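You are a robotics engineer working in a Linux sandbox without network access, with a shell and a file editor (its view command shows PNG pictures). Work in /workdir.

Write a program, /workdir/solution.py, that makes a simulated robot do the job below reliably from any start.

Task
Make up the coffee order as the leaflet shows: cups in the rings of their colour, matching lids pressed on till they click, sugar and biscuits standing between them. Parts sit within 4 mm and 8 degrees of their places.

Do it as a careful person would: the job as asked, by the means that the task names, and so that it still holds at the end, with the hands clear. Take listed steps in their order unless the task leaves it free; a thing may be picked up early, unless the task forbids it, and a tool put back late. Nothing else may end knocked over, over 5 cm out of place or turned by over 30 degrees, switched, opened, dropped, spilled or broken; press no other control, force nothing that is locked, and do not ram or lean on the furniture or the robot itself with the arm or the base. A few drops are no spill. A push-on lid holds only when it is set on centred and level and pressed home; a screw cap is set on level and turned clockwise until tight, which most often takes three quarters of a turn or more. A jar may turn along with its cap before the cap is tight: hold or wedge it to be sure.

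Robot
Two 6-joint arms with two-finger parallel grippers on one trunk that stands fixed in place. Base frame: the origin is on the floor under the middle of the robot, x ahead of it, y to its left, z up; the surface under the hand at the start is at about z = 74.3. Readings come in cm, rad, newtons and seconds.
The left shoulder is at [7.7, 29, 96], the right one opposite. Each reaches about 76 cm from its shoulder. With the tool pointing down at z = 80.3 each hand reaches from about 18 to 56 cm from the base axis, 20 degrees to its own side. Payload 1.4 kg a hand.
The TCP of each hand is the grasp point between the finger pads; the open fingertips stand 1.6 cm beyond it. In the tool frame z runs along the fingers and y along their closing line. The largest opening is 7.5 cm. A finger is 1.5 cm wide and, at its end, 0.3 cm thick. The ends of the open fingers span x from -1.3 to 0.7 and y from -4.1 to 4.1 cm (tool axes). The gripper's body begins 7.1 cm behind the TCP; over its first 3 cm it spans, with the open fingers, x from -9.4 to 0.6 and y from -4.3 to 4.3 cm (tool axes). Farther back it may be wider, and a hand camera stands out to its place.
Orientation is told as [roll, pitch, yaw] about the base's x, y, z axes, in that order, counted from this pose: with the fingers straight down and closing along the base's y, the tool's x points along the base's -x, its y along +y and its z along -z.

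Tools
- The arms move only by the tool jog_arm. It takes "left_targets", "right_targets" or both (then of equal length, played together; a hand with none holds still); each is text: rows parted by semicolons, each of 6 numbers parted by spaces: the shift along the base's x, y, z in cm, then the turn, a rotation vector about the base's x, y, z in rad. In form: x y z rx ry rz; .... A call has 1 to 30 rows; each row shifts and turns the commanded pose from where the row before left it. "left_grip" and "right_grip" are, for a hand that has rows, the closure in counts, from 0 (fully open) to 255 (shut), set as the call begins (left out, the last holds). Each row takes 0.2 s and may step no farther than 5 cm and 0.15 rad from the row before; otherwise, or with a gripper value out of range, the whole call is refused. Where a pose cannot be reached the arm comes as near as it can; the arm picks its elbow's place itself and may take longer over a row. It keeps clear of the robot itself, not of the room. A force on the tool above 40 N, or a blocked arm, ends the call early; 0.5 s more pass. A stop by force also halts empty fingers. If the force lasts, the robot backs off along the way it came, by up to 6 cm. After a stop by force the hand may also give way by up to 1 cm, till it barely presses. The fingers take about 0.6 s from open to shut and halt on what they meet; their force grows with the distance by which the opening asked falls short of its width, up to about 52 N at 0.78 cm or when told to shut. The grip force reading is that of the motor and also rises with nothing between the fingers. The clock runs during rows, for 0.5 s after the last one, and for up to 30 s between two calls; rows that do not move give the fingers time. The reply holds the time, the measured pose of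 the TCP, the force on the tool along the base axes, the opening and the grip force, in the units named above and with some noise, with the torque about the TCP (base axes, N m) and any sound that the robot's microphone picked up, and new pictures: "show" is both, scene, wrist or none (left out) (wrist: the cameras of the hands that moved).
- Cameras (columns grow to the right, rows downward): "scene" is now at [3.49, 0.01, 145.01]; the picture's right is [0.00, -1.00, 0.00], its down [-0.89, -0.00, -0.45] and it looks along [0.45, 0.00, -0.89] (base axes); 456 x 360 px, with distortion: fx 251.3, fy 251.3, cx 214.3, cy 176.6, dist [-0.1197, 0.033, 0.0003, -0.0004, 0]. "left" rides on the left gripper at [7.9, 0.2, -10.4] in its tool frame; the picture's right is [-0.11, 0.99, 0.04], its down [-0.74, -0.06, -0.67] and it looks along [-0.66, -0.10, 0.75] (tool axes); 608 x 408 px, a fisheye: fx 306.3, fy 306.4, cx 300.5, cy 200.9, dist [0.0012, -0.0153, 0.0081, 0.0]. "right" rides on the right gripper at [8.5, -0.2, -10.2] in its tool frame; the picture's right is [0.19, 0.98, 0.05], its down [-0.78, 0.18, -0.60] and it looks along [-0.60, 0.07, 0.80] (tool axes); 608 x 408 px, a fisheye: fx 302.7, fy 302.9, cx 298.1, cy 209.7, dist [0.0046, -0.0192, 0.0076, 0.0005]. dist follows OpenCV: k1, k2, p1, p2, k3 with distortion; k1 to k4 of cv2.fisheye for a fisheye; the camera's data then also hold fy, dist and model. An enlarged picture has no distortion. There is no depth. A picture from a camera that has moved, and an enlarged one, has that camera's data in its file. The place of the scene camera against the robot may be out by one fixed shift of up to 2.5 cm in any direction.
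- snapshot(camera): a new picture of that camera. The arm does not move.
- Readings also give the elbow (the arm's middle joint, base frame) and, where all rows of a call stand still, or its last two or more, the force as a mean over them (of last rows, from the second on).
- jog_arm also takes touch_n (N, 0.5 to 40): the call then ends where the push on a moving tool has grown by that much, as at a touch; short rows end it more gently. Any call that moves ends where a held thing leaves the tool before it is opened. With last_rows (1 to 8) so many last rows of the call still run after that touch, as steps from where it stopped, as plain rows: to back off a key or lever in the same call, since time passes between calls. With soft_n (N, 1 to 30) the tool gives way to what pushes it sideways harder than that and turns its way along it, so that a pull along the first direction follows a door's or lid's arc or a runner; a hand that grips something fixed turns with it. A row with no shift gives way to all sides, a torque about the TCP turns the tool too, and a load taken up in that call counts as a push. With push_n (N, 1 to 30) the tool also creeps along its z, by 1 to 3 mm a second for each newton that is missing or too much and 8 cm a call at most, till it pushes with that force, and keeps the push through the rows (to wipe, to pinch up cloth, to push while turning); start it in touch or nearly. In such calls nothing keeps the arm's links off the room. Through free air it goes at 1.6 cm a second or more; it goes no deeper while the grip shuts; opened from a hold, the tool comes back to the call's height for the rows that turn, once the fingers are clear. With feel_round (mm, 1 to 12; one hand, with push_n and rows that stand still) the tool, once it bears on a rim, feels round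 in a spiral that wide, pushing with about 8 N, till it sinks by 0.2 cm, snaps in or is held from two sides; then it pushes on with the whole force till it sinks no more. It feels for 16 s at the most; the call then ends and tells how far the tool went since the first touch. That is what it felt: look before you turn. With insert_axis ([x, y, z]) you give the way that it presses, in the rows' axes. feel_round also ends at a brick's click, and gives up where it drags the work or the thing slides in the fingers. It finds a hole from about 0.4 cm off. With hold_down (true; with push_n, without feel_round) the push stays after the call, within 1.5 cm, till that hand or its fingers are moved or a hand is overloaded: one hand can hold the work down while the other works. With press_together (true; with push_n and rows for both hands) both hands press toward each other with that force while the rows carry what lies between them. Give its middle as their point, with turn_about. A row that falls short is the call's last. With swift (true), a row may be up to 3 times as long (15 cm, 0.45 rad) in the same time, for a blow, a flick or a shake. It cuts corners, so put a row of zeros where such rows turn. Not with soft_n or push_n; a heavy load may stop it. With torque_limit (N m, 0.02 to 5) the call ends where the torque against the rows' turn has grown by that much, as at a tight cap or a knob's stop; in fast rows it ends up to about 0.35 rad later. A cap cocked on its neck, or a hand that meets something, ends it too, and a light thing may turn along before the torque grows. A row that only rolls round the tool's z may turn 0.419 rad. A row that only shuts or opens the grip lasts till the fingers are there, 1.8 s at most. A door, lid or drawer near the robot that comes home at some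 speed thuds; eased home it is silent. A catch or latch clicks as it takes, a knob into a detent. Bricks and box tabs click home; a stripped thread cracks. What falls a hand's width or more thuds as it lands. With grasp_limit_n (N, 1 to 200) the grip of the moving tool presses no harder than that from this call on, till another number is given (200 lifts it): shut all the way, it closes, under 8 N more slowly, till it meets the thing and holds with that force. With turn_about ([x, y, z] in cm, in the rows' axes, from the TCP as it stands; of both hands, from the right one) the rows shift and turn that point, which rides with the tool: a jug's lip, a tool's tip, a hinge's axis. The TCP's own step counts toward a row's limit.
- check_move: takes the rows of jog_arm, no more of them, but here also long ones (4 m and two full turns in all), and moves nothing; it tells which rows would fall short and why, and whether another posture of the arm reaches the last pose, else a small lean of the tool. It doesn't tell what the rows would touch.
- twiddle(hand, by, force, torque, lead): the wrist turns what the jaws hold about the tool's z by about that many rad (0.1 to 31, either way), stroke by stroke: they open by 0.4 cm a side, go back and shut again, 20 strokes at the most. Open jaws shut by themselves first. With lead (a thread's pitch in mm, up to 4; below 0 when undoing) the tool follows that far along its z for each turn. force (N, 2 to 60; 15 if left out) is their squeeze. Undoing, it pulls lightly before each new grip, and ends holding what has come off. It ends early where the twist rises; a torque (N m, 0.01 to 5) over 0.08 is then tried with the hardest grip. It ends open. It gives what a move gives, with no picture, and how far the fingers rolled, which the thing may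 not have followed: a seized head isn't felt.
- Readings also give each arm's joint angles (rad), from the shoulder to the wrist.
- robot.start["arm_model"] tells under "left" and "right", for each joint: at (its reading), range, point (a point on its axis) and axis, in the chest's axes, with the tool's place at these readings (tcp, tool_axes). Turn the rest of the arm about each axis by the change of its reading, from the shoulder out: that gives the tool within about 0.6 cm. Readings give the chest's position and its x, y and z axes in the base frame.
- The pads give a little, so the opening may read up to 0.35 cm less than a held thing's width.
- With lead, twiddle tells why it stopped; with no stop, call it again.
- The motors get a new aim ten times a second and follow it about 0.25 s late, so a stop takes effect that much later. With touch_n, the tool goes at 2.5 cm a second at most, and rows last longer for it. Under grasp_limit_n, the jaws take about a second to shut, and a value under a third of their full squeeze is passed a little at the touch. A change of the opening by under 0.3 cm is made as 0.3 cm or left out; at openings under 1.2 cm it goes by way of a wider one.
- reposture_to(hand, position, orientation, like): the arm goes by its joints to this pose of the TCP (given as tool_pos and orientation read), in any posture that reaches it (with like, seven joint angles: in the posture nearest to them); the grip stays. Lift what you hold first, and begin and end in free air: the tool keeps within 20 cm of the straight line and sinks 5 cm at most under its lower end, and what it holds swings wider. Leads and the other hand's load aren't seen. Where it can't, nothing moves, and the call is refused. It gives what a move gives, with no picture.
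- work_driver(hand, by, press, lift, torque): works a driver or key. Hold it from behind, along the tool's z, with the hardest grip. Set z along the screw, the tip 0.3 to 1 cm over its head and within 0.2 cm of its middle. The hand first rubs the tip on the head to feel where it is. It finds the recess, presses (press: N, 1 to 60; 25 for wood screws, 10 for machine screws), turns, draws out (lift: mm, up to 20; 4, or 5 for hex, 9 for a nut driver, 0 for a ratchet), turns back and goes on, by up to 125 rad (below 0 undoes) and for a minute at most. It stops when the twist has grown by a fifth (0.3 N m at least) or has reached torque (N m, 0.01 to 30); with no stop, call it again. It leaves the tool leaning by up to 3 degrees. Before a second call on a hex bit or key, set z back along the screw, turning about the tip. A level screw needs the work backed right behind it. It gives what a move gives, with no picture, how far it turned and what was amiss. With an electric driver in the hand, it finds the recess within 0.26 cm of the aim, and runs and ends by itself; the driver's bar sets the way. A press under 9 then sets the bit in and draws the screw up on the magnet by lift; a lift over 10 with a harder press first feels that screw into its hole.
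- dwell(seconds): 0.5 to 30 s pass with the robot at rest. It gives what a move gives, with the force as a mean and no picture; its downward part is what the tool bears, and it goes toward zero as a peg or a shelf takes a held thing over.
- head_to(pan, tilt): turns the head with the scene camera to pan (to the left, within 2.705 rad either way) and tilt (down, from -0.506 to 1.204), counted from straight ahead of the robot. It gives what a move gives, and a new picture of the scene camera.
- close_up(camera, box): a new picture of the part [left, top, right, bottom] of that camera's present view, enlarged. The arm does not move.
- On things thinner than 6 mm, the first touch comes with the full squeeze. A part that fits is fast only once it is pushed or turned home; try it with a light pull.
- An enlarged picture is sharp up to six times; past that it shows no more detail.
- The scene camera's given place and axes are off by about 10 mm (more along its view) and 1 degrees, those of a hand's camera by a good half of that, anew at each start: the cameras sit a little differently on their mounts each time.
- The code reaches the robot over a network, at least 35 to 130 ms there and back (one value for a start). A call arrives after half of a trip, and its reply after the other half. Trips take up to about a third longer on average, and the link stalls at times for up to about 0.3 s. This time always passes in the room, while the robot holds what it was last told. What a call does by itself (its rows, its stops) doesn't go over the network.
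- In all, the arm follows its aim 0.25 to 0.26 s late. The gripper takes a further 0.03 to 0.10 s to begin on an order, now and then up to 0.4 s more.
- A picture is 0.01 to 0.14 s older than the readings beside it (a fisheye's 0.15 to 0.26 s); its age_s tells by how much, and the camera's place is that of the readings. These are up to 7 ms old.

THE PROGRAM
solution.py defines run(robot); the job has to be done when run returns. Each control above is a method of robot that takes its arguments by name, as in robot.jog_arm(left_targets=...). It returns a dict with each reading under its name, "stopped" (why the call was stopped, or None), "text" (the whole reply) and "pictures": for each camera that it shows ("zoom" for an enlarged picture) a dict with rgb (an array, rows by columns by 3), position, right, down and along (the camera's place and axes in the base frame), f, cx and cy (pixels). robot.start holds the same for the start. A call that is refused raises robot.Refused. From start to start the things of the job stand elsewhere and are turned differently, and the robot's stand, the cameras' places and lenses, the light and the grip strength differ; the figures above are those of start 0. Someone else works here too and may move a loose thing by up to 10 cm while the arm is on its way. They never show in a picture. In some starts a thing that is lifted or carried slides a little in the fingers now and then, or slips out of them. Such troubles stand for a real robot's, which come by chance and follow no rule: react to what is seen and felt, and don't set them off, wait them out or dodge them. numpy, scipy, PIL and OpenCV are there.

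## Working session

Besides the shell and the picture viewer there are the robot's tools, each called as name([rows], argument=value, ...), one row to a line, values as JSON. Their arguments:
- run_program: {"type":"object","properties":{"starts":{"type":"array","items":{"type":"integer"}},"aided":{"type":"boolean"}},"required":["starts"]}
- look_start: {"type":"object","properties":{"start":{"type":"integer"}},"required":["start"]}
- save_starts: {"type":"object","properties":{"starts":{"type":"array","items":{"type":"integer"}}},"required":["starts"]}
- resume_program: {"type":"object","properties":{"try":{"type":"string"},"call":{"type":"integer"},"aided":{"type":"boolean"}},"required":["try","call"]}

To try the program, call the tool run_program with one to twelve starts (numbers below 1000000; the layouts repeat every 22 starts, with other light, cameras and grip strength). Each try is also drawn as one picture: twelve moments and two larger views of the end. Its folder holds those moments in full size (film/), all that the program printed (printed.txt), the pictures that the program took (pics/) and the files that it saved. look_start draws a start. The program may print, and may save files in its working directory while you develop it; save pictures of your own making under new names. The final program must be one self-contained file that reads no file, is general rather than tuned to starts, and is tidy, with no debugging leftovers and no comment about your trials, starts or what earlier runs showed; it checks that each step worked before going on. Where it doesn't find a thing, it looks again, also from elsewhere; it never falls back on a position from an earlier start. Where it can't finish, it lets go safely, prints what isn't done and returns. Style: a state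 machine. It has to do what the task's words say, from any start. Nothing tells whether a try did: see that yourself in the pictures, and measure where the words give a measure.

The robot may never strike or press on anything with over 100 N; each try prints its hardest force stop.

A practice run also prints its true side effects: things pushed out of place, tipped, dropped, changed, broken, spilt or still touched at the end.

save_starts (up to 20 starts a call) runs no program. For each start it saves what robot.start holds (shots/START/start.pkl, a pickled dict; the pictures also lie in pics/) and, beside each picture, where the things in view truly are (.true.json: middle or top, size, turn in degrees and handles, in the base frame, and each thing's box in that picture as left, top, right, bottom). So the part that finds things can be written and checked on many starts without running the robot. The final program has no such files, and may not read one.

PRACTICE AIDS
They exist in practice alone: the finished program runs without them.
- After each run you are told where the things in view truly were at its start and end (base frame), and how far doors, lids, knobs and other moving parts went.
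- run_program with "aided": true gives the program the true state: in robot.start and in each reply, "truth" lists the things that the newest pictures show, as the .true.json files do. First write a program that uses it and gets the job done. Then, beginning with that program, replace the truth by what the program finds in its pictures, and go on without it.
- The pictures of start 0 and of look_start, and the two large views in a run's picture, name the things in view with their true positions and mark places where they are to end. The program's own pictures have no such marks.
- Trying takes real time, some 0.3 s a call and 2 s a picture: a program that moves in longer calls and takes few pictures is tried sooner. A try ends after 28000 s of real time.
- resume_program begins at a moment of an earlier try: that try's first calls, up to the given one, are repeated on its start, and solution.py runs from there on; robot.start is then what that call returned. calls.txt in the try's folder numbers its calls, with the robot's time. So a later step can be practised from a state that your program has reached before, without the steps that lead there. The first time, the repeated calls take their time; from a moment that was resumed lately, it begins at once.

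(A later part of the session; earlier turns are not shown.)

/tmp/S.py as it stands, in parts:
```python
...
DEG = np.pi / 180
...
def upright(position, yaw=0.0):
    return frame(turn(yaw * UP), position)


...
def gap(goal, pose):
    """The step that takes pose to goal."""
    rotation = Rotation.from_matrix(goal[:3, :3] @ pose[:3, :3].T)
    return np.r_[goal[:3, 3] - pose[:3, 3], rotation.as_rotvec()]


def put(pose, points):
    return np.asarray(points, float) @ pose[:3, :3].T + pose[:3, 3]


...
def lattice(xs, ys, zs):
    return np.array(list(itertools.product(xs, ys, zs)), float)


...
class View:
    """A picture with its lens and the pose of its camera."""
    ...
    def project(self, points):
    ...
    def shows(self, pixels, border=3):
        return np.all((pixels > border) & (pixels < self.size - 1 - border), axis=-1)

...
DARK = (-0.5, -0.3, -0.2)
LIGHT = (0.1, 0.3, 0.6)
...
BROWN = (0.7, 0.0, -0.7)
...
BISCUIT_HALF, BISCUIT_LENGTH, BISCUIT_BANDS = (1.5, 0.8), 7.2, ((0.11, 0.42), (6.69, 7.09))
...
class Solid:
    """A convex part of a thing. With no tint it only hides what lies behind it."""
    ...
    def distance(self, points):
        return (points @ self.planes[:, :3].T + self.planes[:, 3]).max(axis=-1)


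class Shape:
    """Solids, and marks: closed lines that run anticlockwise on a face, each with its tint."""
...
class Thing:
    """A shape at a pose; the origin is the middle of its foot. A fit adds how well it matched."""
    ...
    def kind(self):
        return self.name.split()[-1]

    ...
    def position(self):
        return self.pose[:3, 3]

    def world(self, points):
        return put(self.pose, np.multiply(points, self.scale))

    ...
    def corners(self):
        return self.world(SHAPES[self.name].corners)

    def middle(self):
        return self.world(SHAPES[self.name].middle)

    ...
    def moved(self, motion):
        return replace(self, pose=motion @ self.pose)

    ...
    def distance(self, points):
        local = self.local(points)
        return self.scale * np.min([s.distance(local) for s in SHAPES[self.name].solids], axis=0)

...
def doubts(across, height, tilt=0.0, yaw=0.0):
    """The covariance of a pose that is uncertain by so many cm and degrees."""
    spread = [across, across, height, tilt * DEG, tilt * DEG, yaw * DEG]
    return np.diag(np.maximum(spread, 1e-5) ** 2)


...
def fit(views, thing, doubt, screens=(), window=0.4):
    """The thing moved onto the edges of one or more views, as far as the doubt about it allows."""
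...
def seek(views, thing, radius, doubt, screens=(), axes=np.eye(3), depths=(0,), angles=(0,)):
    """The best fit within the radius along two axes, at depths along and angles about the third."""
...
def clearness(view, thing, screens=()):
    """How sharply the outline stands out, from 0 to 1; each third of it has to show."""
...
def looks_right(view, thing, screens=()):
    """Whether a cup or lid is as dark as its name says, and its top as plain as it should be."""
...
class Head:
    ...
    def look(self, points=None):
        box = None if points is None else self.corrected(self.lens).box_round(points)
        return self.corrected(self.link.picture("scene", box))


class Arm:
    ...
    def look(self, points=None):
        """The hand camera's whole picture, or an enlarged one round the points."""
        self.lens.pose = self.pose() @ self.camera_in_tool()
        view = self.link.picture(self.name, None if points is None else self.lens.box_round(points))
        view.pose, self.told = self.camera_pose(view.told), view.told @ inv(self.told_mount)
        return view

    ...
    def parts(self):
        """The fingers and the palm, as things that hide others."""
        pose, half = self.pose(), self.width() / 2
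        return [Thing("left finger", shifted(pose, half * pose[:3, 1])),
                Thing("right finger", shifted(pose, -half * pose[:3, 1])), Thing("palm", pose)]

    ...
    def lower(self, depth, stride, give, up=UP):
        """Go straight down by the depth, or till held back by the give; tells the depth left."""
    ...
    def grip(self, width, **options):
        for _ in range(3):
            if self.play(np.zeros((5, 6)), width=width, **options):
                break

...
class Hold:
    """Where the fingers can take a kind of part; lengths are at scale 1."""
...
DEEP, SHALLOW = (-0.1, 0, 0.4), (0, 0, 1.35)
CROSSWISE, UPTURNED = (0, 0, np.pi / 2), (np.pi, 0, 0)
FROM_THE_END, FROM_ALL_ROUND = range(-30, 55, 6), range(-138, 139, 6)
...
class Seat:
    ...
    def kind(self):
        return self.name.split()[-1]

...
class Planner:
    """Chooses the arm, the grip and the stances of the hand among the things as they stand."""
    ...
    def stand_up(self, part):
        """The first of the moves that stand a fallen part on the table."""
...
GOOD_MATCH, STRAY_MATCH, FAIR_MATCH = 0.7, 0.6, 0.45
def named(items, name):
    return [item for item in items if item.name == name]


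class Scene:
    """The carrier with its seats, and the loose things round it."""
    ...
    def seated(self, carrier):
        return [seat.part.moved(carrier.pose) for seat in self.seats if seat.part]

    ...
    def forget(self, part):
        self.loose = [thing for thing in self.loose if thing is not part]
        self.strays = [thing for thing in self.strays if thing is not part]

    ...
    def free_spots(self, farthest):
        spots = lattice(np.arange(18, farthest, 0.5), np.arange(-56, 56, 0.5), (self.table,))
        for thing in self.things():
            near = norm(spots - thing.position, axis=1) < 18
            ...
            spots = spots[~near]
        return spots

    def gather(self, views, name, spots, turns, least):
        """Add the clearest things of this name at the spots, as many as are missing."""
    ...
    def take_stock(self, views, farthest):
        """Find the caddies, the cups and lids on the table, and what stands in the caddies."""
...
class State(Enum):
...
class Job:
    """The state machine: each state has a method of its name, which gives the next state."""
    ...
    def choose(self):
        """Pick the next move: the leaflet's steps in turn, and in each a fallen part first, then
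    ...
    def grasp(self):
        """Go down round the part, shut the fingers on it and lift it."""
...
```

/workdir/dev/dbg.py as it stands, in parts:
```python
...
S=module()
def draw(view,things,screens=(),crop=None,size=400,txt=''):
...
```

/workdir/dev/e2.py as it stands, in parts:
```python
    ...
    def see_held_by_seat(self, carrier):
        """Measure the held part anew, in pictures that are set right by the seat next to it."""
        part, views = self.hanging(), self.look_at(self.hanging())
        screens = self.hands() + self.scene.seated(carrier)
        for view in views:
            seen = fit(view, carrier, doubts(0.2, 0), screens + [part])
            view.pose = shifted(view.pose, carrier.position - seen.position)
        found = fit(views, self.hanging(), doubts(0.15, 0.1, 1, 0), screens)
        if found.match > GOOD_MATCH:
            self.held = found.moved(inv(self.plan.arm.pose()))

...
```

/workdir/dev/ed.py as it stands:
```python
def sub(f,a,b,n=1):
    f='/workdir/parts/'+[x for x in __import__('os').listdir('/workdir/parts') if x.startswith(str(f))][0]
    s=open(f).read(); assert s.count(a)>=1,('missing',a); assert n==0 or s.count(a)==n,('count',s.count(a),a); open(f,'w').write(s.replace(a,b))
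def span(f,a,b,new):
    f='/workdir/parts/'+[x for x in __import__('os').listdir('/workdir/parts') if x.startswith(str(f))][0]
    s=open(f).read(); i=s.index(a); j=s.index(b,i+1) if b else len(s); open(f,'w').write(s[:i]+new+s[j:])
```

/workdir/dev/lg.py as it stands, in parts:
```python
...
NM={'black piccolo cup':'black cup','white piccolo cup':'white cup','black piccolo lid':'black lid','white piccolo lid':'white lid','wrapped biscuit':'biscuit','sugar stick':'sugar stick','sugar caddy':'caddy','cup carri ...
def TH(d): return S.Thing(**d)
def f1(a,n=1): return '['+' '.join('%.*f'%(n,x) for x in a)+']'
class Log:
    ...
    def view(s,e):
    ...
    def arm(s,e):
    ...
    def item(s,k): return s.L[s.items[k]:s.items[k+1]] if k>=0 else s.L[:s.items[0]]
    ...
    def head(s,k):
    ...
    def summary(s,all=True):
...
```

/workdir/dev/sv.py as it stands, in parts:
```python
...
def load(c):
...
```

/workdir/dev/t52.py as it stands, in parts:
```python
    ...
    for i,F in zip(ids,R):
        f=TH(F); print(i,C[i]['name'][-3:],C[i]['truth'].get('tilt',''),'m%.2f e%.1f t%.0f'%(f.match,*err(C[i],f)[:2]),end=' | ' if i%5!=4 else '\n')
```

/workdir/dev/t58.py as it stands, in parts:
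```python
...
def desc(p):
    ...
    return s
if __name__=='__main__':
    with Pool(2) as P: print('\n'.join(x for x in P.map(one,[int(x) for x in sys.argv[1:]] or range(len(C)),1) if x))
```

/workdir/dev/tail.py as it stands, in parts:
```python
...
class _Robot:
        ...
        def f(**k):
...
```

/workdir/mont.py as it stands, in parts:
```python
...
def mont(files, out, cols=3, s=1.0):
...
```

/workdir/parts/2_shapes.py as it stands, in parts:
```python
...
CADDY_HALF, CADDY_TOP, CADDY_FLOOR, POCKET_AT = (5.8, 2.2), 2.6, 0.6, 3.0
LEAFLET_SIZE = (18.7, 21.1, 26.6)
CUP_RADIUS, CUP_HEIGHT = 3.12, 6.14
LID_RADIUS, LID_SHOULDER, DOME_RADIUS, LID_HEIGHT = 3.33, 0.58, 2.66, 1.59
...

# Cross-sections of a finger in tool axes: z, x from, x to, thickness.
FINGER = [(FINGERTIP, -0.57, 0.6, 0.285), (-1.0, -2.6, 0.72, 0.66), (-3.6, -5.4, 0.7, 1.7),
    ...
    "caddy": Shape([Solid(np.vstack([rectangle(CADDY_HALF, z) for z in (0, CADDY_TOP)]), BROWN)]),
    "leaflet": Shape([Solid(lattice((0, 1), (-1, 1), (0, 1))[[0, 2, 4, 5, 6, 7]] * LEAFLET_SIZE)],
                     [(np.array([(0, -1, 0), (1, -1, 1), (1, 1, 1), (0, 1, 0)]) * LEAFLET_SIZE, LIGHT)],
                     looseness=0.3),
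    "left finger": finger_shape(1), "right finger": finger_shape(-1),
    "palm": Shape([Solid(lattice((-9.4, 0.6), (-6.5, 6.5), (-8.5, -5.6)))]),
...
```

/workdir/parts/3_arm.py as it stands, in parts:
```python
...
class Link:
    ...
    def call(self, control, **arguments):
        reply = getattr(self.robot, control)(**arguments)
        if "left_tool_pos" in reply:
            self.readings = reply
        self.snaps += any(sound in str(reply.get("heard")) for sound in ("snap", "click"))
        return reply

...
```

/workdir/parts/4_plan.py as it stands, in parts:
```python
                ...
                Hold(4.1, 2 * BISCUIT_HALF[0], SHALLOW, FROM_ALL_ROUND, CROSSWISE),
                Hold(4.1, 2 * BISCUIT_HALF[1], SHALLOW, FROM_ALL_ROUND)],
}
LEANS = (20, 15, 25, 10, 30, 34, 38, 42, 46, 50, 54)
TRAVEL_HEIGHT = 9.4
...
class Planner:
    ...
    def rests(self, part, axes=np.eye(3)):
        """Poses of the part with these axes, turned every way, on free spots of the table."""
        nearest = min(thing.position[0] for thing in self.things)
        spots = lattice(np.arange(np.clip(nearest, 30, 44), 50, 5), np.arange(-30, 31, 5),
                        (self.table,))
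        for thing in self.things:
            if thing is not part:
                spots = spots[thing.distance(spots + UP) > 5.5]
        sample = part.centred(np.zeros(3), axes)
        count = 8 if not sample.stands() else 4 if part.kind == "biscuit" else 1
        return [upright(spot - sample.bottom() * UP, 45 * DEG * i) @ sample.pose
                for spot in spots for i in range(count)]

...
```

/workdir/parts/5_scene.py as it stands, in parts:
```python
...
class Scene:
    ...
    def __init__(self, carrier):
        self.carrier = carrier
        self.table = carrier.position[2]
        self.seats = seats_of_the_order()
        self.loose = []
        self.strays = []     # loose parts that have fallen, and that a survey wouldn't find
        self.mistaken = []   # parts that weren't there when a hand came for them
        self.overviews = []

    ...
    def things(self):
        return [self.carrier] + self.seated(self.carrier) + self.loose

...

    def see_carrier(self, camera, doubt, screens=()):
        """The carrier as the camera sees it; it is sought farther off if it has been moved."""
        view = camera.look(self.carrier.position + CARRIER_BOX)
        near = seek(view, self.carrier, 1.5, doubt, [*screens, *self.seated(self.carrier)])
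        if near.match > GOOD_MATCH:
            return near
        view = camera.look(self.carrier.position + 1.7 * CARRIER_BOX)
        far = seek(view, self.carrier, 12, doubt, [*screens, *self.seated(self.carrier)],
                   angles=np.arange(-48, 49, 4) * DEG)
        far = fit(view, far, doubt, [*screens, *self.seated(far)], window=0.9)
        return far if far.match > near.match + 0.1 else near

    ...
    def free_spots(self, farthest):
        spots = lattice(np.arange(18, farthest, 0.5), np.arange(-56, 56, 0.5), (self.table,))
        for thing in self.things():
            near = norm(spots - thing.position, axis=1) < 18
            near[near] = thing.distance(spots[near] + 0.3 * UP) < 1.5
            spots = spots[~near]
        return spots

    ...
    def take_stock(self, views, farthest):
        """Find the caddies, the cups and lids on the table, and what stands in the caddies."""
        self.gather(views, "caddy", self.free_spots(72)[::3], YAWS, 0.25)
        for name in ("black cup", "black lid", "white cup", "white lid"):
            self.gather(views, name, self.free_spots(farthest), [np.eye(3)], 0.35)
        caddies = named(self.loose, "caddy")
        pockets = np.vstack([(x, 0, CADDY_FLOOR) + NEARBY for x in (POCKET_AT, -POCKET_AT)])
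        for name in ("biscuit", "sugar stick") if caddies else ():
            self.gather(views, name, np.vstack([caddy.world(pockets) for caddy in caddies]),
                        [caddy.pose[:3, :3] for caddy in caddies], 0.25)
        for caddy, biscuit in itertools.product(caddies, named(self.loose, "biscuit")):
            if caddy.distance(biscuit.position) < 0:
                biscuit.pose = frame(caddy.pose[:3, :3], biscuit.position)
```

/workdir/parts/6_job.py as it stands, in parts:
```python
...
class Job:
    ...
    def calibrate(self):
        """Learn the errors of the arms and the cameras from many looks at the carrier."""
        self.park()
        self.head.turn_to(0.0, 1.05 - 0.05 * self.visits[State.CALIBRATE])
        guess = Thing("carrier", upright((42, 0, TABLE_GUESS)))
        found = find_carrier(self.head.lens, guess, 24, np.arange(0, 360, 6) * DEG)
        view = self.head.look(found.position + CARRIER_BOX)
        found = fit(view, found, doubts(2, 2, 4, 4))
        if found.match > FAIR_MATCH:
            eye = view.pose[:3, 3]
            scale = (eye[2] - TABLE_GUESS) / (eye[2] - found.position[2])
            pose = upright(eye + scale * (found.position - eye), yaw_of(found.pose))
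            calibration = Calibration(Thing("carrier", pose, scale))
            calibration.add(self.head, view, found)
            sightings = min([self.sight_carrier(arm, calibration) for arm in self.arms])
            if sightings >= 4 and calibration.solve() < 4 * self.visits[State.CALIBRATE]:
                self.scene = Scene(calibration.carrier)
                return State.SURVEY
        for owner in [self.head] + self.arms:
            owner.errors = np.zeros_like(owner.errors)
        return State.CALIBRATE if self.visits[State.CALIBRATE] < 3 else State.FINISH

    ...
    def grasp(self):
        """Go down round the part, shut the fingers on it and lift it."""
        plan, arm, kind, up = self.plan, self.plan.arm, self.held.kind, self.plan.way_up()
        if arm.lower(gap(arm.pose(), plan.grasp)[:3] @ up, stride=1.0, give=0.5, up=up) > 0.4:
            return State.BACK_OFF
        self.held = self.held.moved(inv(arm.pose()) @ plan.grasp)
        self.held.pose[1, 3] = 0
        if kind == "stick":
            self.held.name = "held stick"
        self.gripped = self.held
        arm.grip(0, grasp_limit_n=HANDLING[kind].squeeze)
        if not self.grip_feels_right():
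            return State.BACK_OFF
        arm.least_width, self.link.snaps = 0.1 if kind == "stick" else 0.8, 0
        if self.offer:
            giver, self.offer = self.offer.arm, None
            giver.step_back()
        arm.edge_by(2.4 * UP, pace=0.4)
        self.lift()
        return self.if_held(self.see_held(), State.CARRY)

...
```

View /workdir/v/a.png

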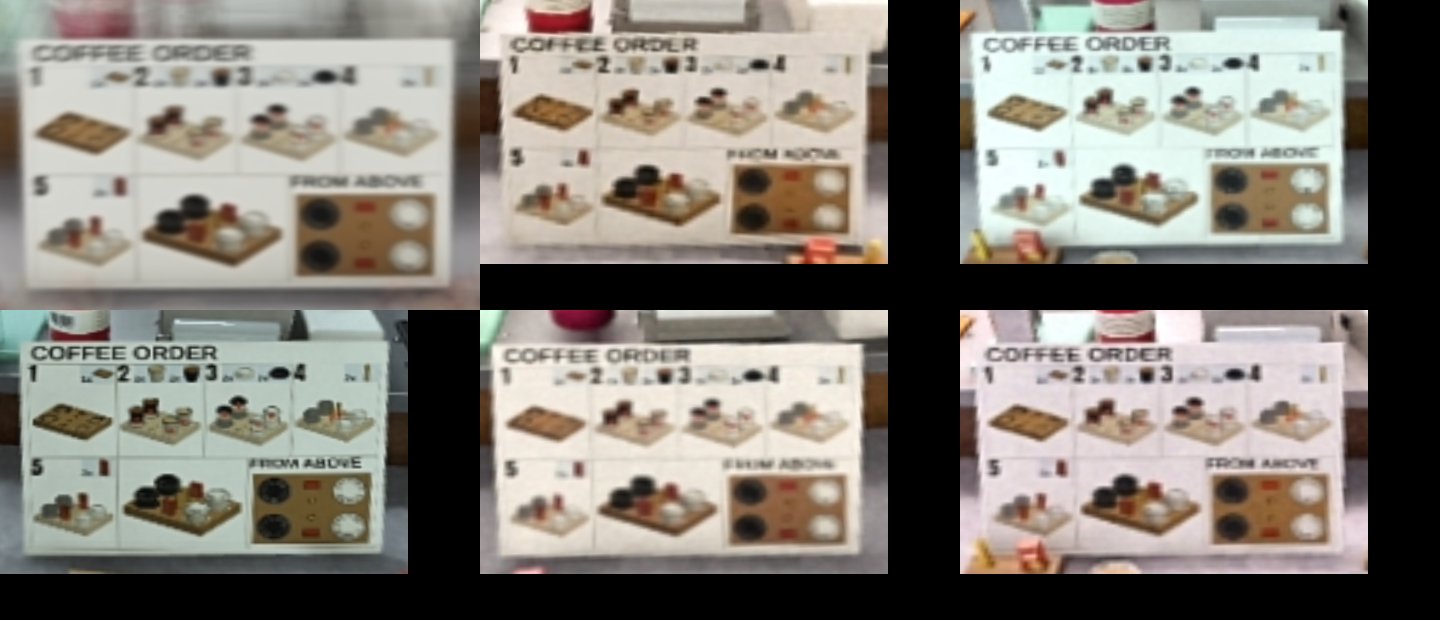

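```bash
cd /workdir/dev && export OMP_NUM_THREADS=1 && python3 - <<'E'
from ed import *
span(2,'    "leaflet": Shape(','    "left finger"','''    "leaflet": leaflet_shape(),
    "robot stand": Shape([Solid(lattice((-20, 17), (-44, 44), (0, 86.2)))]),
''')
sub(2,'LEAFLET_SIZE = (18.7, 21.1, 26.6)\n','')
sub(2,'''# Cross-sections of a finger''','''def leaflet_shape():
    """A board that leans back, with the room under it and its brown picture of the carrier."""
    def panel(right, left, low, high):
        return np.array([(0.7 * z, y, z) for y, z in ((right, low), (right, high), (left, high),
                                                      (left, low))])

    board, picture = panel(-21.4, 21.4, 0.2, 25), panel(-19.6, -5.5, 1.4, 9.5)
    return Shape([Solid(np.vstack([board, board * (1, 1, 0)]))],
                 [(board, LIGHT), (picture, BROWN), (picture, DARK)], looseness=0.3)


# Cross-sections of a finger''')
sub(5,'''        self.loose = []
''','''        self.fixtures = [Thing("robot stand", np.eye(4))]
        self.loose = []
''')
sub(5,'self.seated(self.carrier) + self.loose','self.seated(self.carrier) + self.loose + self.fixtures')
sub(5,'''    def see_carrier(''','''    def find_leaflet(self, view):
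        """Find the leaflet, so that no hand meets it and its drawings aren't taken for parts."""
        behind = upright(self.carrier.position + (22, 0, 0))
        found = max((seek(view, Thing("leaflet", behind, scale), 20, doubts(2, 0, 0, 4),
                          angles=np.arange(-18, 19, 3) * DEG) for scale in np.arange(0.92, 1.1, 0.02)),
                    key=lambda each: each.match)
        if found.match > FAIR_MATCH:
            self.fixtures.append(found)

    def see_carrier(''')
sub(5,'''            near = norm(spots - thing.position, axis=1) < 18
''','''            reach = norm(thing.corners() - thing.position, axis=1).max() + 2
            near = norm(spots - thing.position, axis=1) < reach
''')
sub(6,'''                self.scene = Scene(calibration.carrier)
''','''                self.scene = Scene(calibration.carrier)
                self.scene.find_leaflet(self.head.look())
''')
sub(4,'nearest = min(thing.position[0] for thing in self.things)','nearest = min(thing.position[0] for thing in self.things if thing.kind != "stand")')
sub(4,'LEANS = (20, 15, 25, 10, 30, 34, 38, 42, 46, 50, 54)','LEANS = (20, 15, 25, 10, 30, 34, 38, 42, 46, 50, 54, 0, -6, -12, -18)')
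sub(4,'''                Hold(4.1, 2 * BISCUIT_HALF[1],''','''                Hold(1.5, 2 * BISCUIT_HALF[0], SHALLOW, FROM_ALL_ROUND, CROSSWISE),
                Hold(4.1, 2 * BISCUIT_HALF[1],''')
sub(6,'''        if arm.lower(gap(arm.pose(), plan.grasp)[:3] @ up, stride=1.0, give=0.5, up=up) > 0.4:''','''        depth = gap(arm.pose(), plan.grasp)[:3] @ up
        if arm.lower(depth, stride=1.0, give=0.5 if kind == "lid" else 0.9, up=up) > 0.4:''')
sub(6,'''        arm.least_width, self.link.snaps = 0.1 if kind == "stick" else 0.8, 0
''','''        arm.least_width = 0.1 if kind == "stick" else 0.6 * plan.grip.width
        self.link.snaps = 0
''')
E
cat > t60.py <<'E'
from lg import *
D=pickle.load(open('/tmp/leaf.pkl','rb'))
for i,(s,p,pose,t,off,c,plans) in enumerate(D):
    v=S.View(p); v.pose=pose; sc=S.Scene(TH(c)); sc.find_leaflet(v); f=sc.fixtures[-1]
    ctr=np.array(t['centre'])+off; yaw=np.radians(t['yaw']+90); foot=ctr[:2]-t['size'][1]/2*np.array([np.cos(yaw),np.sin(yaw)])
    cl=[min(x.distance(S.put(q[k],np.vstack([S.HAND_POINTS,S.lattice((0,),(-3,3),(1.6,))]))).min() for q in plans for k in('grasp','release')) for x in sc.fixtures]
    print(s,'m%.2f e%.1f'%(f.match,S.norm(f.position[:2]-foot)),f1(cl),end=' | ' if i%5!=4 else '\n')
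E
time python3 t60.py
```

```text
88 m0.93 e0.1 [0.3 2.5] | 89 m0.85 e0.2 [2.7 4.6] | 90 m0.90 e0.3 [2.2 1.2] | 91 m0.89 e0.4 [5.3 3.3] | 92 m0.95 e0.1 [-0.0 4.9]
93 m0.96 e0.4 [1.5 6.4] | 94 m0.98 e0.2 [3.3 3.8] | 95 m0.96 e0.1 [-1.2 1.4] | 96 m0.95 e0.3 [3.0 4.8] | 97 m0.98 e0.5 [1.2 8.2]
110 m0.93 e0.4 [-0.1 2.3] | 111 m0.91 e0.1 [2.4 4.7] | 112 m0.85 e0.2 [0.4 6.7] | 113 m0.86 e0.4 [6.0 3.3] | 115 m0.98 e0.3 [3.5 6.5]
116 m0.97 e0.3 [2.2 3.9] | 117 m0.89 e0.3 [-1.0 5.4] | 118 m0.97 e0.1 [2.2 4.7] | 119 m0.96 e0.3 [1.1 8.2] | 5 m0.86 e0.3 [3.0 6.5]
8 m0.92 e0.3 [2.1 -1.9] | 132 m0.96 e0.5 [0.9 12.4] | 133 m0.93 e0.3 [1.7 4.7] | 134 m0.96 e0.3 [1.1 6.7] | 135 m0.87 e0.5 [3.4 3.3]
136 m0.99 e0.0 [0.6 4.8] | 137 m0.95 e0.2 [2.9 6.5] | 138 m0.90 e0.2 [2.4 3.9] | 139 m0.92 e0.5 [-0.9 5.3] | 140 m0.92 e0.4 [2.2 12.5]
141 m0.98 e0.2 [1.4 8.2] | 154 m0.95 e0.3 [0.5 2.3] | 155 m0.90 e0.3 [2.4 4.6] | 156 m0.96 e0.5 [0.7 6.7] | 157 m0.85 e0.7 [2.0 5.5]
158 m0.96 e0.1 [-3.2 -1.2] | 159 m0.96 e0.2 [2.5 6.3] | 
real	1m3.495s
user	0m57.493s
sys	0m5.991s
```

```bash
cd /workdir/dev && export OMP_NUM_THREADS=1 && python3 - <<'E'
from ed import *
sub(5,'''        if found.match > FAIR_MATCH:
            self.fixtures''','''        if found.match > GOOD_MATCH:
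            self.fixtures''')
E
cat > t61.py <<'E'
from lg import *
import time,os
from multiprocessing import Pool
D={d[0]:d for d in pickle.load(open('/tmp/leaf.pkl','rb'))}
def load(r):
    f='/tmp/sc_%s.pkl'%r
    if not os.path.exists(f):
        g=Log(r); pickle.dump((g.start,g.item(0)[0]),open(f,'wb'))
    st,e=pickle.load(open(f,'rb'))
    class F: start=st
    J=S.Job(F)
    for a,x in zip(J.arms,e[5]): a.errors=x[0]
    J.scene=sc=S.Scene(TH(e[4])); sc.loose=[TH(t) for t in e[6]]
    d=D[r.split(':')[1]]; v=S.View(d[1]); v.pose=d[2]; sc.find_leaflet(v); return J
def play(J):
    sc=J.scene; out=[]
    for n in range(20):
        J.visits[S.State.SEARCH]=5
        if J.choose() is not S.State.APPROACH: break
        p=J.plan; out.append('%.1f/%.0f%s'%(p.merit,np.degrees(np.arctan2(-p.grasp[2,0],-p.grasp[2,2])),'' if p.seat else 'R'))
        if p.seat: sc.forget(p.part); p.seat.part=S.replace(p.part,pose=S.inv(sc.carrier.pose)@p.goal)
        else: p.part.pose=p.goal
    return out,[s.name for s in sc.seats if not s.part]
def one(r):
    J=load(r); t0=time.time(); o,left=play(J); return '%s %s %s %.0fs'%(r,' '.join(o),left or '',time.time()-t0)
RUNS=['17:%d'%i for i in range(88,98)]
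if __name__=='__main__':
    with Pool(2) as P: print('\n'.join(P.map(one,RUNS,1)))
E
time python3 t61.py
```

```text
17:88 1.9/20 1.6/10 1.9/20 1.8/15 2.0/20 1.2/-0 2.0/20 2.0/20 2.0/20 2.0/20 1.8/20 1.5/20  2s
17:89 2.0/20 1.8/20 2.0/20 2.0/20 2.0/20 1.8/25 2.0/20 1.9/20 2.0/20 1.4/34 1.6/25 1.3/38  2s
17:90 1.8/25 1.4/34 2.0/20 1.7/15 2.0/20 1.9/20 2.0/20 1.6/30 1.9/20 1.4/34 1.7/20 1.3/38  4s
17:91 2.0/20 1.8/25 2.0/20 1.9/20 2.0/20 1.8/25 2.0/20 2.0/20 1.4/34 1.3/38 1.4/34 0.8/50  3s
17:92 1.9/20 1.7/25 2.0/20 1.8/20 2.0/20 1.8/15 2.0/20 1.0/-6 2.0/20 2.0/20 1.7/20 1.3/15  6s
17:93 1.4/34 1.4/34 2.0/20 1.6/20 1.6/30 1.1/42 2.0/20 1.8/20 1.6/30 1.6/30 1.7/25 1.6/30  5s
17:94 2.0/20 1.6/30 2.0/20 1.8/15 2.0/20 1.8/25 2.0/20 1.9/20 2.0/20 1.6/30 1.6/20 1.1/38  3s
17:95 1.8/15 2.0/20 1.2/0 1.9/20 2.0/20 1.8/15 2.0/20 1.9/20 1.7/20 1.7/20 ['white cup', 'white lid'] 3s
17:96 2.0/20 2.0/20 2.0/20 1.8/15 2.0/20 1.5/15 2.0/20 1.8/20 2.0/20 2.0/20 1.8/20 1.5/20  1s
17:97 2.0/20 1.9/20 2.0/20 1.7/15 2.0/20 1.5/20 2.0/20 1.7/20 2.0/20 1.9/20 1.7/20 1.6/20  2s
real	0m25.015s
user	0m46.222s
sys	0m2.229s
```

```bash
cd /workdir/dev && export OMP_NUM_THREADS=1 && python3 - <<'E'
from ed import *
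sub(2,'lattice((-20, 17), (-44, 44), (0, 86.2))','lattice((-20, 16.9), (-43.8, 43.8), (0, 85.3))')
E
python3 - <<'E'
from t61 import *
g=Log('17:95'); g.summary(False)
print([(t['name'],f1(t['pose'][:2,3])) for t in g.item(0)[0][6] if 'white' in t['name']])
print([(t['name'],t['centre']) for t in g.start['truth'] if 'cup' in t['name']])
for r in ('17:88','17:92','17:95'): print(one(r))
E=[e for e in g.item(-1) if e[0]=='scan' and e[3]['name']=='white cup']
for e in E: print([('%.2f'%c,f1(t['pose'][:2,3]),S.looks_right(g.view(e),TH(t),[TH(x) for x in e[4]])) for c,t in e[5]])
mont([draw(g.view(e),[TH(t) for t in g.item(0)[0][6]],size=560) for e in E],'/workdir/v/a.png',2)
E
```

```text
#1 c84 white cup l m1.6 t0 l30>30 aB  
#2 c93 white cup r m1.9 t0 l20>20 aB  
#4 c149 black cup r m1.6 t0 l30>30 agB  
#5 c164 black cup r m1.6 t0 l30>30 agB  
#6 c181 black cup r m1.6 t0 l30>30 agcmAIRCs  
#15 c648 biscuit l m1.7 t0 l20>20 agcmAAAIRC  
[('white cup', '[29.2 -18.0]'), ('white lid', '[34.6 -35.3]'), ('white lid', '[25.7 -31.8]')]
[('cup carrier', [33.3, 4.8, 75.2]), ('black piccolo cup', [21.8, 23.5, 76.8]), ('black piccolo cup', [36.4, 20.4, 76.8]), ('white piccolo cup', [29.4, -17.5, 76.8]), ('white piccolo cup', [37.9, -16.8, 76.8])]
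17:88 1.9/20 1.6/10 1.9/20 1.8/20 2.0/20 1.2/34 2.0/20 2.0/20 2.0/20 2.0/20 1.8/20 1.5/20  2s
17:92 1.9/20 1.8/25 2.0/20 1.8/20 2.0/20 1.8/15 2.0/20 1.0/-6 2.0/20 2.0/20 1.7/20 1.3/15  5s
17:95 1.8/20 2.0/20 1.2/0 1.9/20 2.0/20 1.8/15 2.0/20 1.9/20 1.7/20 1.7/20 ['white cup', 'white lid'] 3s
[('0.38', '[62.7 3.4]', np.False_), ('0.37', '[48.7 24.4]', np.False_), ('0.26', '[30.3 19.1]', np.False_), ('0.34', '[54.5 -1.2]', np.True_), ('0.48', '[57.7 -1.4]', np.False_)]
[('0.42', '[61.9 2.0]', np.False_), ('0.79', '[29.2 -18.0]', np.True_), ('0.32', '[23.1 -18.1]', np.True_), ('0.36', '[60.5 -19.9]', np.False_), ('0.34', '[58.1 -18.9]', np.False_)]
```

View /workdir/v/a.png

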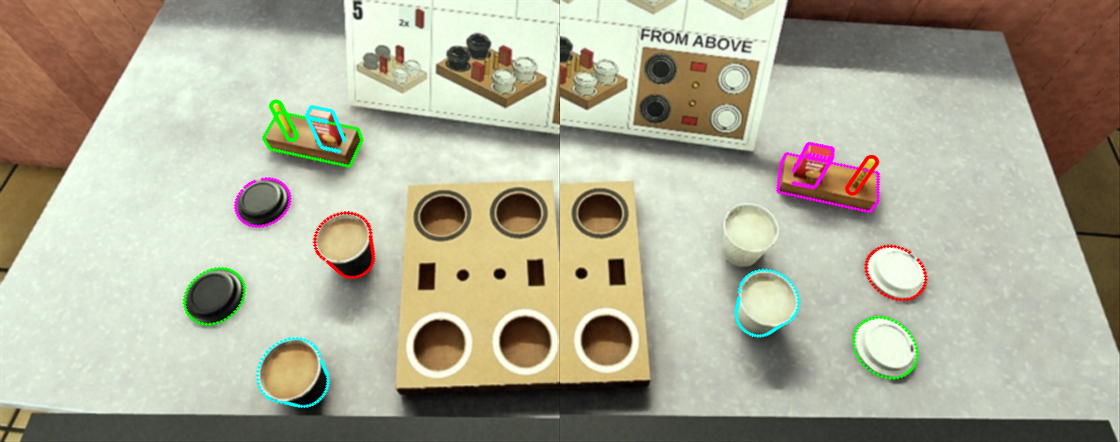

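```bash
cd /workdir/dev && export OMP_NUM_THREADS=1 && cat > t62.py <<'E'
from lg import *
import os
from multiprocessing import Pool
D={d[0]:d for d in pickle.load(open('/tmp/leaf.pkl','rb'))}
def data(r):
    f='/tmp/sv_%s.pkl'%r
    if not os.path.exists(f):
        g=Log(r); out=[]
        for k in (-1,1,3,5,7,9):
            I=g.item(k); J=[j for j,e in enumerate(I) if e[0]=='scan'][:2]
            if len(J)<2: continue
            T={}
            for e in [e for e in I[:J[0]] if e[0]=='call'][-3:]:
                for t in e[4].get('truth',[]): T[t['name'],tuple(t['centre'])]=t
            P=[]
            for j in J:
                p=dict(g.V[I[j][1]][1])
                if isinstance(p['rgb'],bytes): p['rgb']=cv2.imdecode(np.frombuffer(p['rgb'],np.uint8),1)
                P.append((p,I[j][2]))
            out.append((k,P,I[J[0]][4],list(T.values())))
        pickle.dump(out,open(f,'wb'))
    return pickle.load(open(f,'rb'))
def one(r):
    d=D[r.split(':')[1]]; v=S.View(d[1]); v.pose=d[2]; s0=S.Scene(TH(d[5])); s0.find_leaflet(v); bad=[]; sc_={}
    for k,P,scr,T in data(r):
        sc=S.Scene(TH(scr[0])); sc.fixtures=s0.fixtures; c=sc.carrier
        for t in map(TH,scr[1:]):
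            seat=min(S.named(sc.seats,t.name),key=lambda s:S.norm(s.pose(c)[:3,3]-t.position)); seat.part=t.moved(S.inv(c.pose))
        V=[]
        for p,pose in P: v=S.View(p); v.pose=pose; V.append(v)
        sc.take_stock(V,63); off=c.world(1.5*S.UP)-next(t for t in T if t['name']=='cup carrier')['centre']
        T=[t for t in T if NM.get(t['name'],'carrier')not in('carrier','caddy') and c.distance(np.r_[(t['centre']+off)[:2],c.position[2]+1])>0]
        for t in T:
            m=[x for x in S.named(sc.loose,NM[t['name']]) if S.norm(x.middle()-t['centre']-off)<1.8]
            if not m: bad.append('%s/%d miss %s%s'%(r,k,NM[t['name']],f1(t['centre'][:2],0)))
            else: sc_.setdefault(m[0].name,[]).append(max(S.clearness(v,m[0],[c]+sc.fixtures) for v in V if v.shows(v.project(m[0].middle()))))
        for x in sc.loose:
            if x.name!='caddy' and not any(NM[t['name']]==x.name and S.norm(x.middle()-t['centre']-off)<1.8 for t in T): bad.append('%s/%d false %s%s'%(r,k,x.name,f1(x.position[:2],0)))
    return bad,sc_
RUNS=['17:%d'%i for i in range(88,98) if i!=90]+['18:%d'%i for i in (110,111,112,113,115,116,117,118,119,5)]
if __name__=='__main__':
    with Pool(2) as P: R=P.map(one,RUNS,1)
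    print('; '.join(sum([b for b,_ in R],[])))
    for n in R[0][1]: a=np.sort(sum([s.get(n,[]) for _,s in R],[])); print(n,len(a),a[:5],'%.2f'%np.median(a))
E
time python3 t62.py
```

```text
18:112/3 false white cup[23 -48]; 18:112/5 miss biscuit[58 28]
black cup 73 [0.49 0.53 0.53 0.53 0.53] 0.78
white cup 54 [0.41 0.5  0.55 0.56 0.56] 0.87
biscuit 227 [0.23 0.23 0.23 0.23 0.24] 0.47
sugar stick 206 [0.15 0.16 0.17 0.18 0.18] 0.38
black lid 170 [0.71 0.73 0.75 0.75 0.76] 0.96
white lid 129 [0.64 0.65 0.67 0.67 0.67] 0.78
real	2m15.684s
user	4m9.355s
sys	0m7.170s
```

```bash
cd /workdir/dev && export OMP_NUM_THREADS=1 && python3 - <<'E'
from ed import *
sub(5,'''        for name in ("black cup", "black lid", "white cup", "white lid"):
            self.gather(views, name, self.free_spots(farthest), [np.eye(3)], 0.35)''','''        for name, least in (("black cup", 0.35), ("black lid", 0.45), ("white cup", 0.35),
                            ("white lid", 0.45)):
            self.gather(views, name, self.free_spots(farthest), [np.eye(3)], least)''')
E
python3 - <<'E'
from t61 import *
g=Log('20:158'); J=load('20:158'); sc=J.scene; E=[e for e in g.item(8) if e[0]=='scan'][:2]; sc.carrier=c=TH(E[0][4][0]); sc.loose=[]
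for t in map(TH,E[0][4][1:]):
    seat=min(S.named(sc.seats,t.name),key=lambda s:S.norm(s.pose(c)[:3,3]-t.position)); seat.part=t.moved(S.inv(c.pose))
sc.take_stock([g.view(e) for e in E],63); print([(t.name,f1(t.position[:2])) for t in sc.loose if 'lid' in t.name]); print(play(J))
g=Log('20:157'); J=load('20:157'); e=[e for e in g.item(16) if e[0]=='locate'][0]; f=TH(e[5]); th=[TH(t) for t in e[4]]+[f]
from t58 import desc
print(desc(S.Planner(J.arms,th[0],th).stand_up(f)))
for r in ['20:%d'%i for i in (154,155,156,159)]+['18:%d'%i for i in (110,111,112,113,115,116,117,118,119)]:
    g=Log(r); e=[e for e in g.L if e[0]=='seek' and e[3]['name']=='carrier'][-1]; v=g.view(e); m=TH(e[5]).pose@S.inv(e[3]['pose']); P=[TH(t).moved(m) for t in e[4]]; o=[]
    for p in sorted(P,key=lambda p:p.kind):
        if p.kind=='cup': continue
        scr=[TH(e[5])]+[q for q in P if q is not p and S.norm((q.position-p.position)[:2])>1]; f=S.fit(v,p,S.doubts(.15,.1,1),scr); o.append('%s%.2f/%.2f'%(p.kind[0],f.match,S.clearness(v,f,scr) if f.seen else -1))
    print(r,*o)
E
```

```text
[('black lid', '[32.5 34.1]'), ('black lid', '[43.9 33.4]')]
(['2.0/20', '1.7/20', '2.0/20', '2.0/20', '1.7/20', '1.3/15'], ['white lid'])
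l m0.6 rel96 w6/6->t90
20:154 b0.85/0.54 b0.76/0.42 l0.94/0.89 l0.64/0.00 l0.98/0.93 l0.62/0.00 s1.00/0.60 s0.63/0.26
20:155 b0.83/0.60 b0.89/0.67 l0.90/0.81 l0.70/0.41 l0.90/0.85 l0.26/0.00 s0.38/0.07 s0.78/0.20
20:156 b0.99/0.76 b0.97/0.73 l0.92/0.86 l0.62/0.00 l0.90/0.86 l0.64/0.00 s0.06/0.00 s0.74/0.42
20:159 b0.87/0.67 b0.85/0.58 l0.94/0.93 l0.56/0.07 l0.88/0.87 l0.76/0.36 s0.86/0.42 s0.64/0.40
18:110 b0.82/0.53 b0.97/0.79 l0.88/0.81 l0.62/0.00 l0.88/0.83 l0.68/0.00 s1.00/0.66 s1.00/0.71
18:111 b0.88/0.56 b0.86/0.59 l0.94/0.90 l0.69/0.39 l0.96/0.93 l0.64/0.00 s0.86/0.49 s0.81/0.22
18:112 b0.80/0.57 b0.88/0.57 l0.94/0.90 l0.66/0.00 l0.92/0.89 l0.66/0.28 s0.77/0.16 s0.69/0.36
18:113 b0.78/0.39 b0.76/0.42 l0.90/0.86 l0.67/0.37 l0.92/0.88 l0.65/0.19 s1.00/0.68 s1.00/0.65
18:115 b0.88/0.68 b0.86/0.60 l0.96/0.93 l0.56/0.00 l0.94/0.90 l0.69/0.38 s0.96/0.40 s0.90/0.46
18:116 b0.99/0.76 b0.93/0.73 l0.92/0.89 l0.35/0.00 l0.94/0.90 l0.58/0.16 s0.86/0.54 s0.95/0.49
18:117 b0.69/0.33 b0.77/0.47 l0.76/0.75 l0.68/0.20 l0.70/0.66 l0.70/0.40 s0.96/0.49 s0.96/0.53
18:118 b0.76/0.56 b0.82/0.61 l0.90/0.88 l0.64/0.00 l0.90/0.86 l0.64/0.15 s1.00/0.66 s1.00/0.58
18:119 b0.71/0.36 b0.71/0.42 l0.86/0.86 l0.68/0.27 l0.84/0.82 l0.68/0.24 s1.00/0.71 s0.85/0.53
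```

```bash
cd /workdir/dev && export OMP_NUM_THREADS=1 && python3 - <<'E'
from t61 import *
g=Log('20:158')
for xy in ((20,-44),(21,-30),(22,-36),(20,-20),(21,-5),(30,-54),(58,-44)):
    J=load('20:158'); sc=J.scene; E=[e for e in g.item(8) if e[0]=='scan'][:2]; sc.carrier=c=TH(E[0][4][0])
    for t in map(TH,E[0][4][1:]):
        seat=min(S.named(sc.seats,t.name),key=lambda s:S.norm(s.pose(c)[:3,3]-t.position)); seat.part=t.moved(S.inv(c.pose))
    sc.loose=[S.Thing('white lid',S.upright((*xy,sc.table)),c.scale)]; print(xy,play(J)[0])
for d in sorted(glob.glob('/workdir/runs/0[012]*_start*')):
    r=d.split('/')[-1].replace('_start',':')
    if int(r[:3]) not in(9,12,13,14,17,18,19,20): continue
    try: g=Log(r)
    except Exception: continue
    old=None; ev=[]
    for e in g.L:
        if e[0]=='call' and e[4].get('truth'):
            T=e[4]['truth']
            if 'left_tool_pos' in e[4]: H=np.array([e[4]['left_tool_pos'],e[4]['right_tool_pos']]); W=min(e[4]['left_grip_force'],e[4]['right_grip_force']),max(e[4]['left_grip_force'],e[4]['right_grip_force'])
            if old and [t['name'] for t in old]==[t['name'] for t in T]:
                for a,b in zip(old,T):
                    dd=np.array(b['centre'])-a['centre']
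                    if 1.5<S.norm(dd)<12 and abs(dd[2])<1 and S.norm(H-b['centre'],axis=1).min()>7 and e[2]=='jog_arm': ev.append('%s %.0f'%(NM.get(a['name'],a['name']),S.norm(dd)))
            old=T
    if ev: print(r,ev,end='; ')
E
```

```text
(20, -44) ['1.0/-6']
(21, -30) ['0.7/-12']
(22, -36) ['1.0/-6']
(20, -20) ['1.0/-6']
(21, -5) ['0.6/38']
(30, -54) ['1.9/20']
(58, -44) ['2.0/20']
012:25 ['white cup 7']; 017:88 ['white lid 9']; 017:89 ['white cup 6']; 017:92 ['white lid 5']; 017:93 ['black lid 8']; 017:94 ['white cup 8']; 018:110 ['black lid 7']; 018:112 ['white cup 7']; 018:115 ['black lid 8']; 018:116 ['white cup 5']; 018:118 ['black lid 7']; 018:8 ['leaflet 3', 'leaflet 3', 'leaflet 2']; 019:134 ['white cup 6']; 019:135 ['white lid 10']; 019:139 ['white cup 6']; 020:158 ['white lid 10', 'leaflet 2']; 
```

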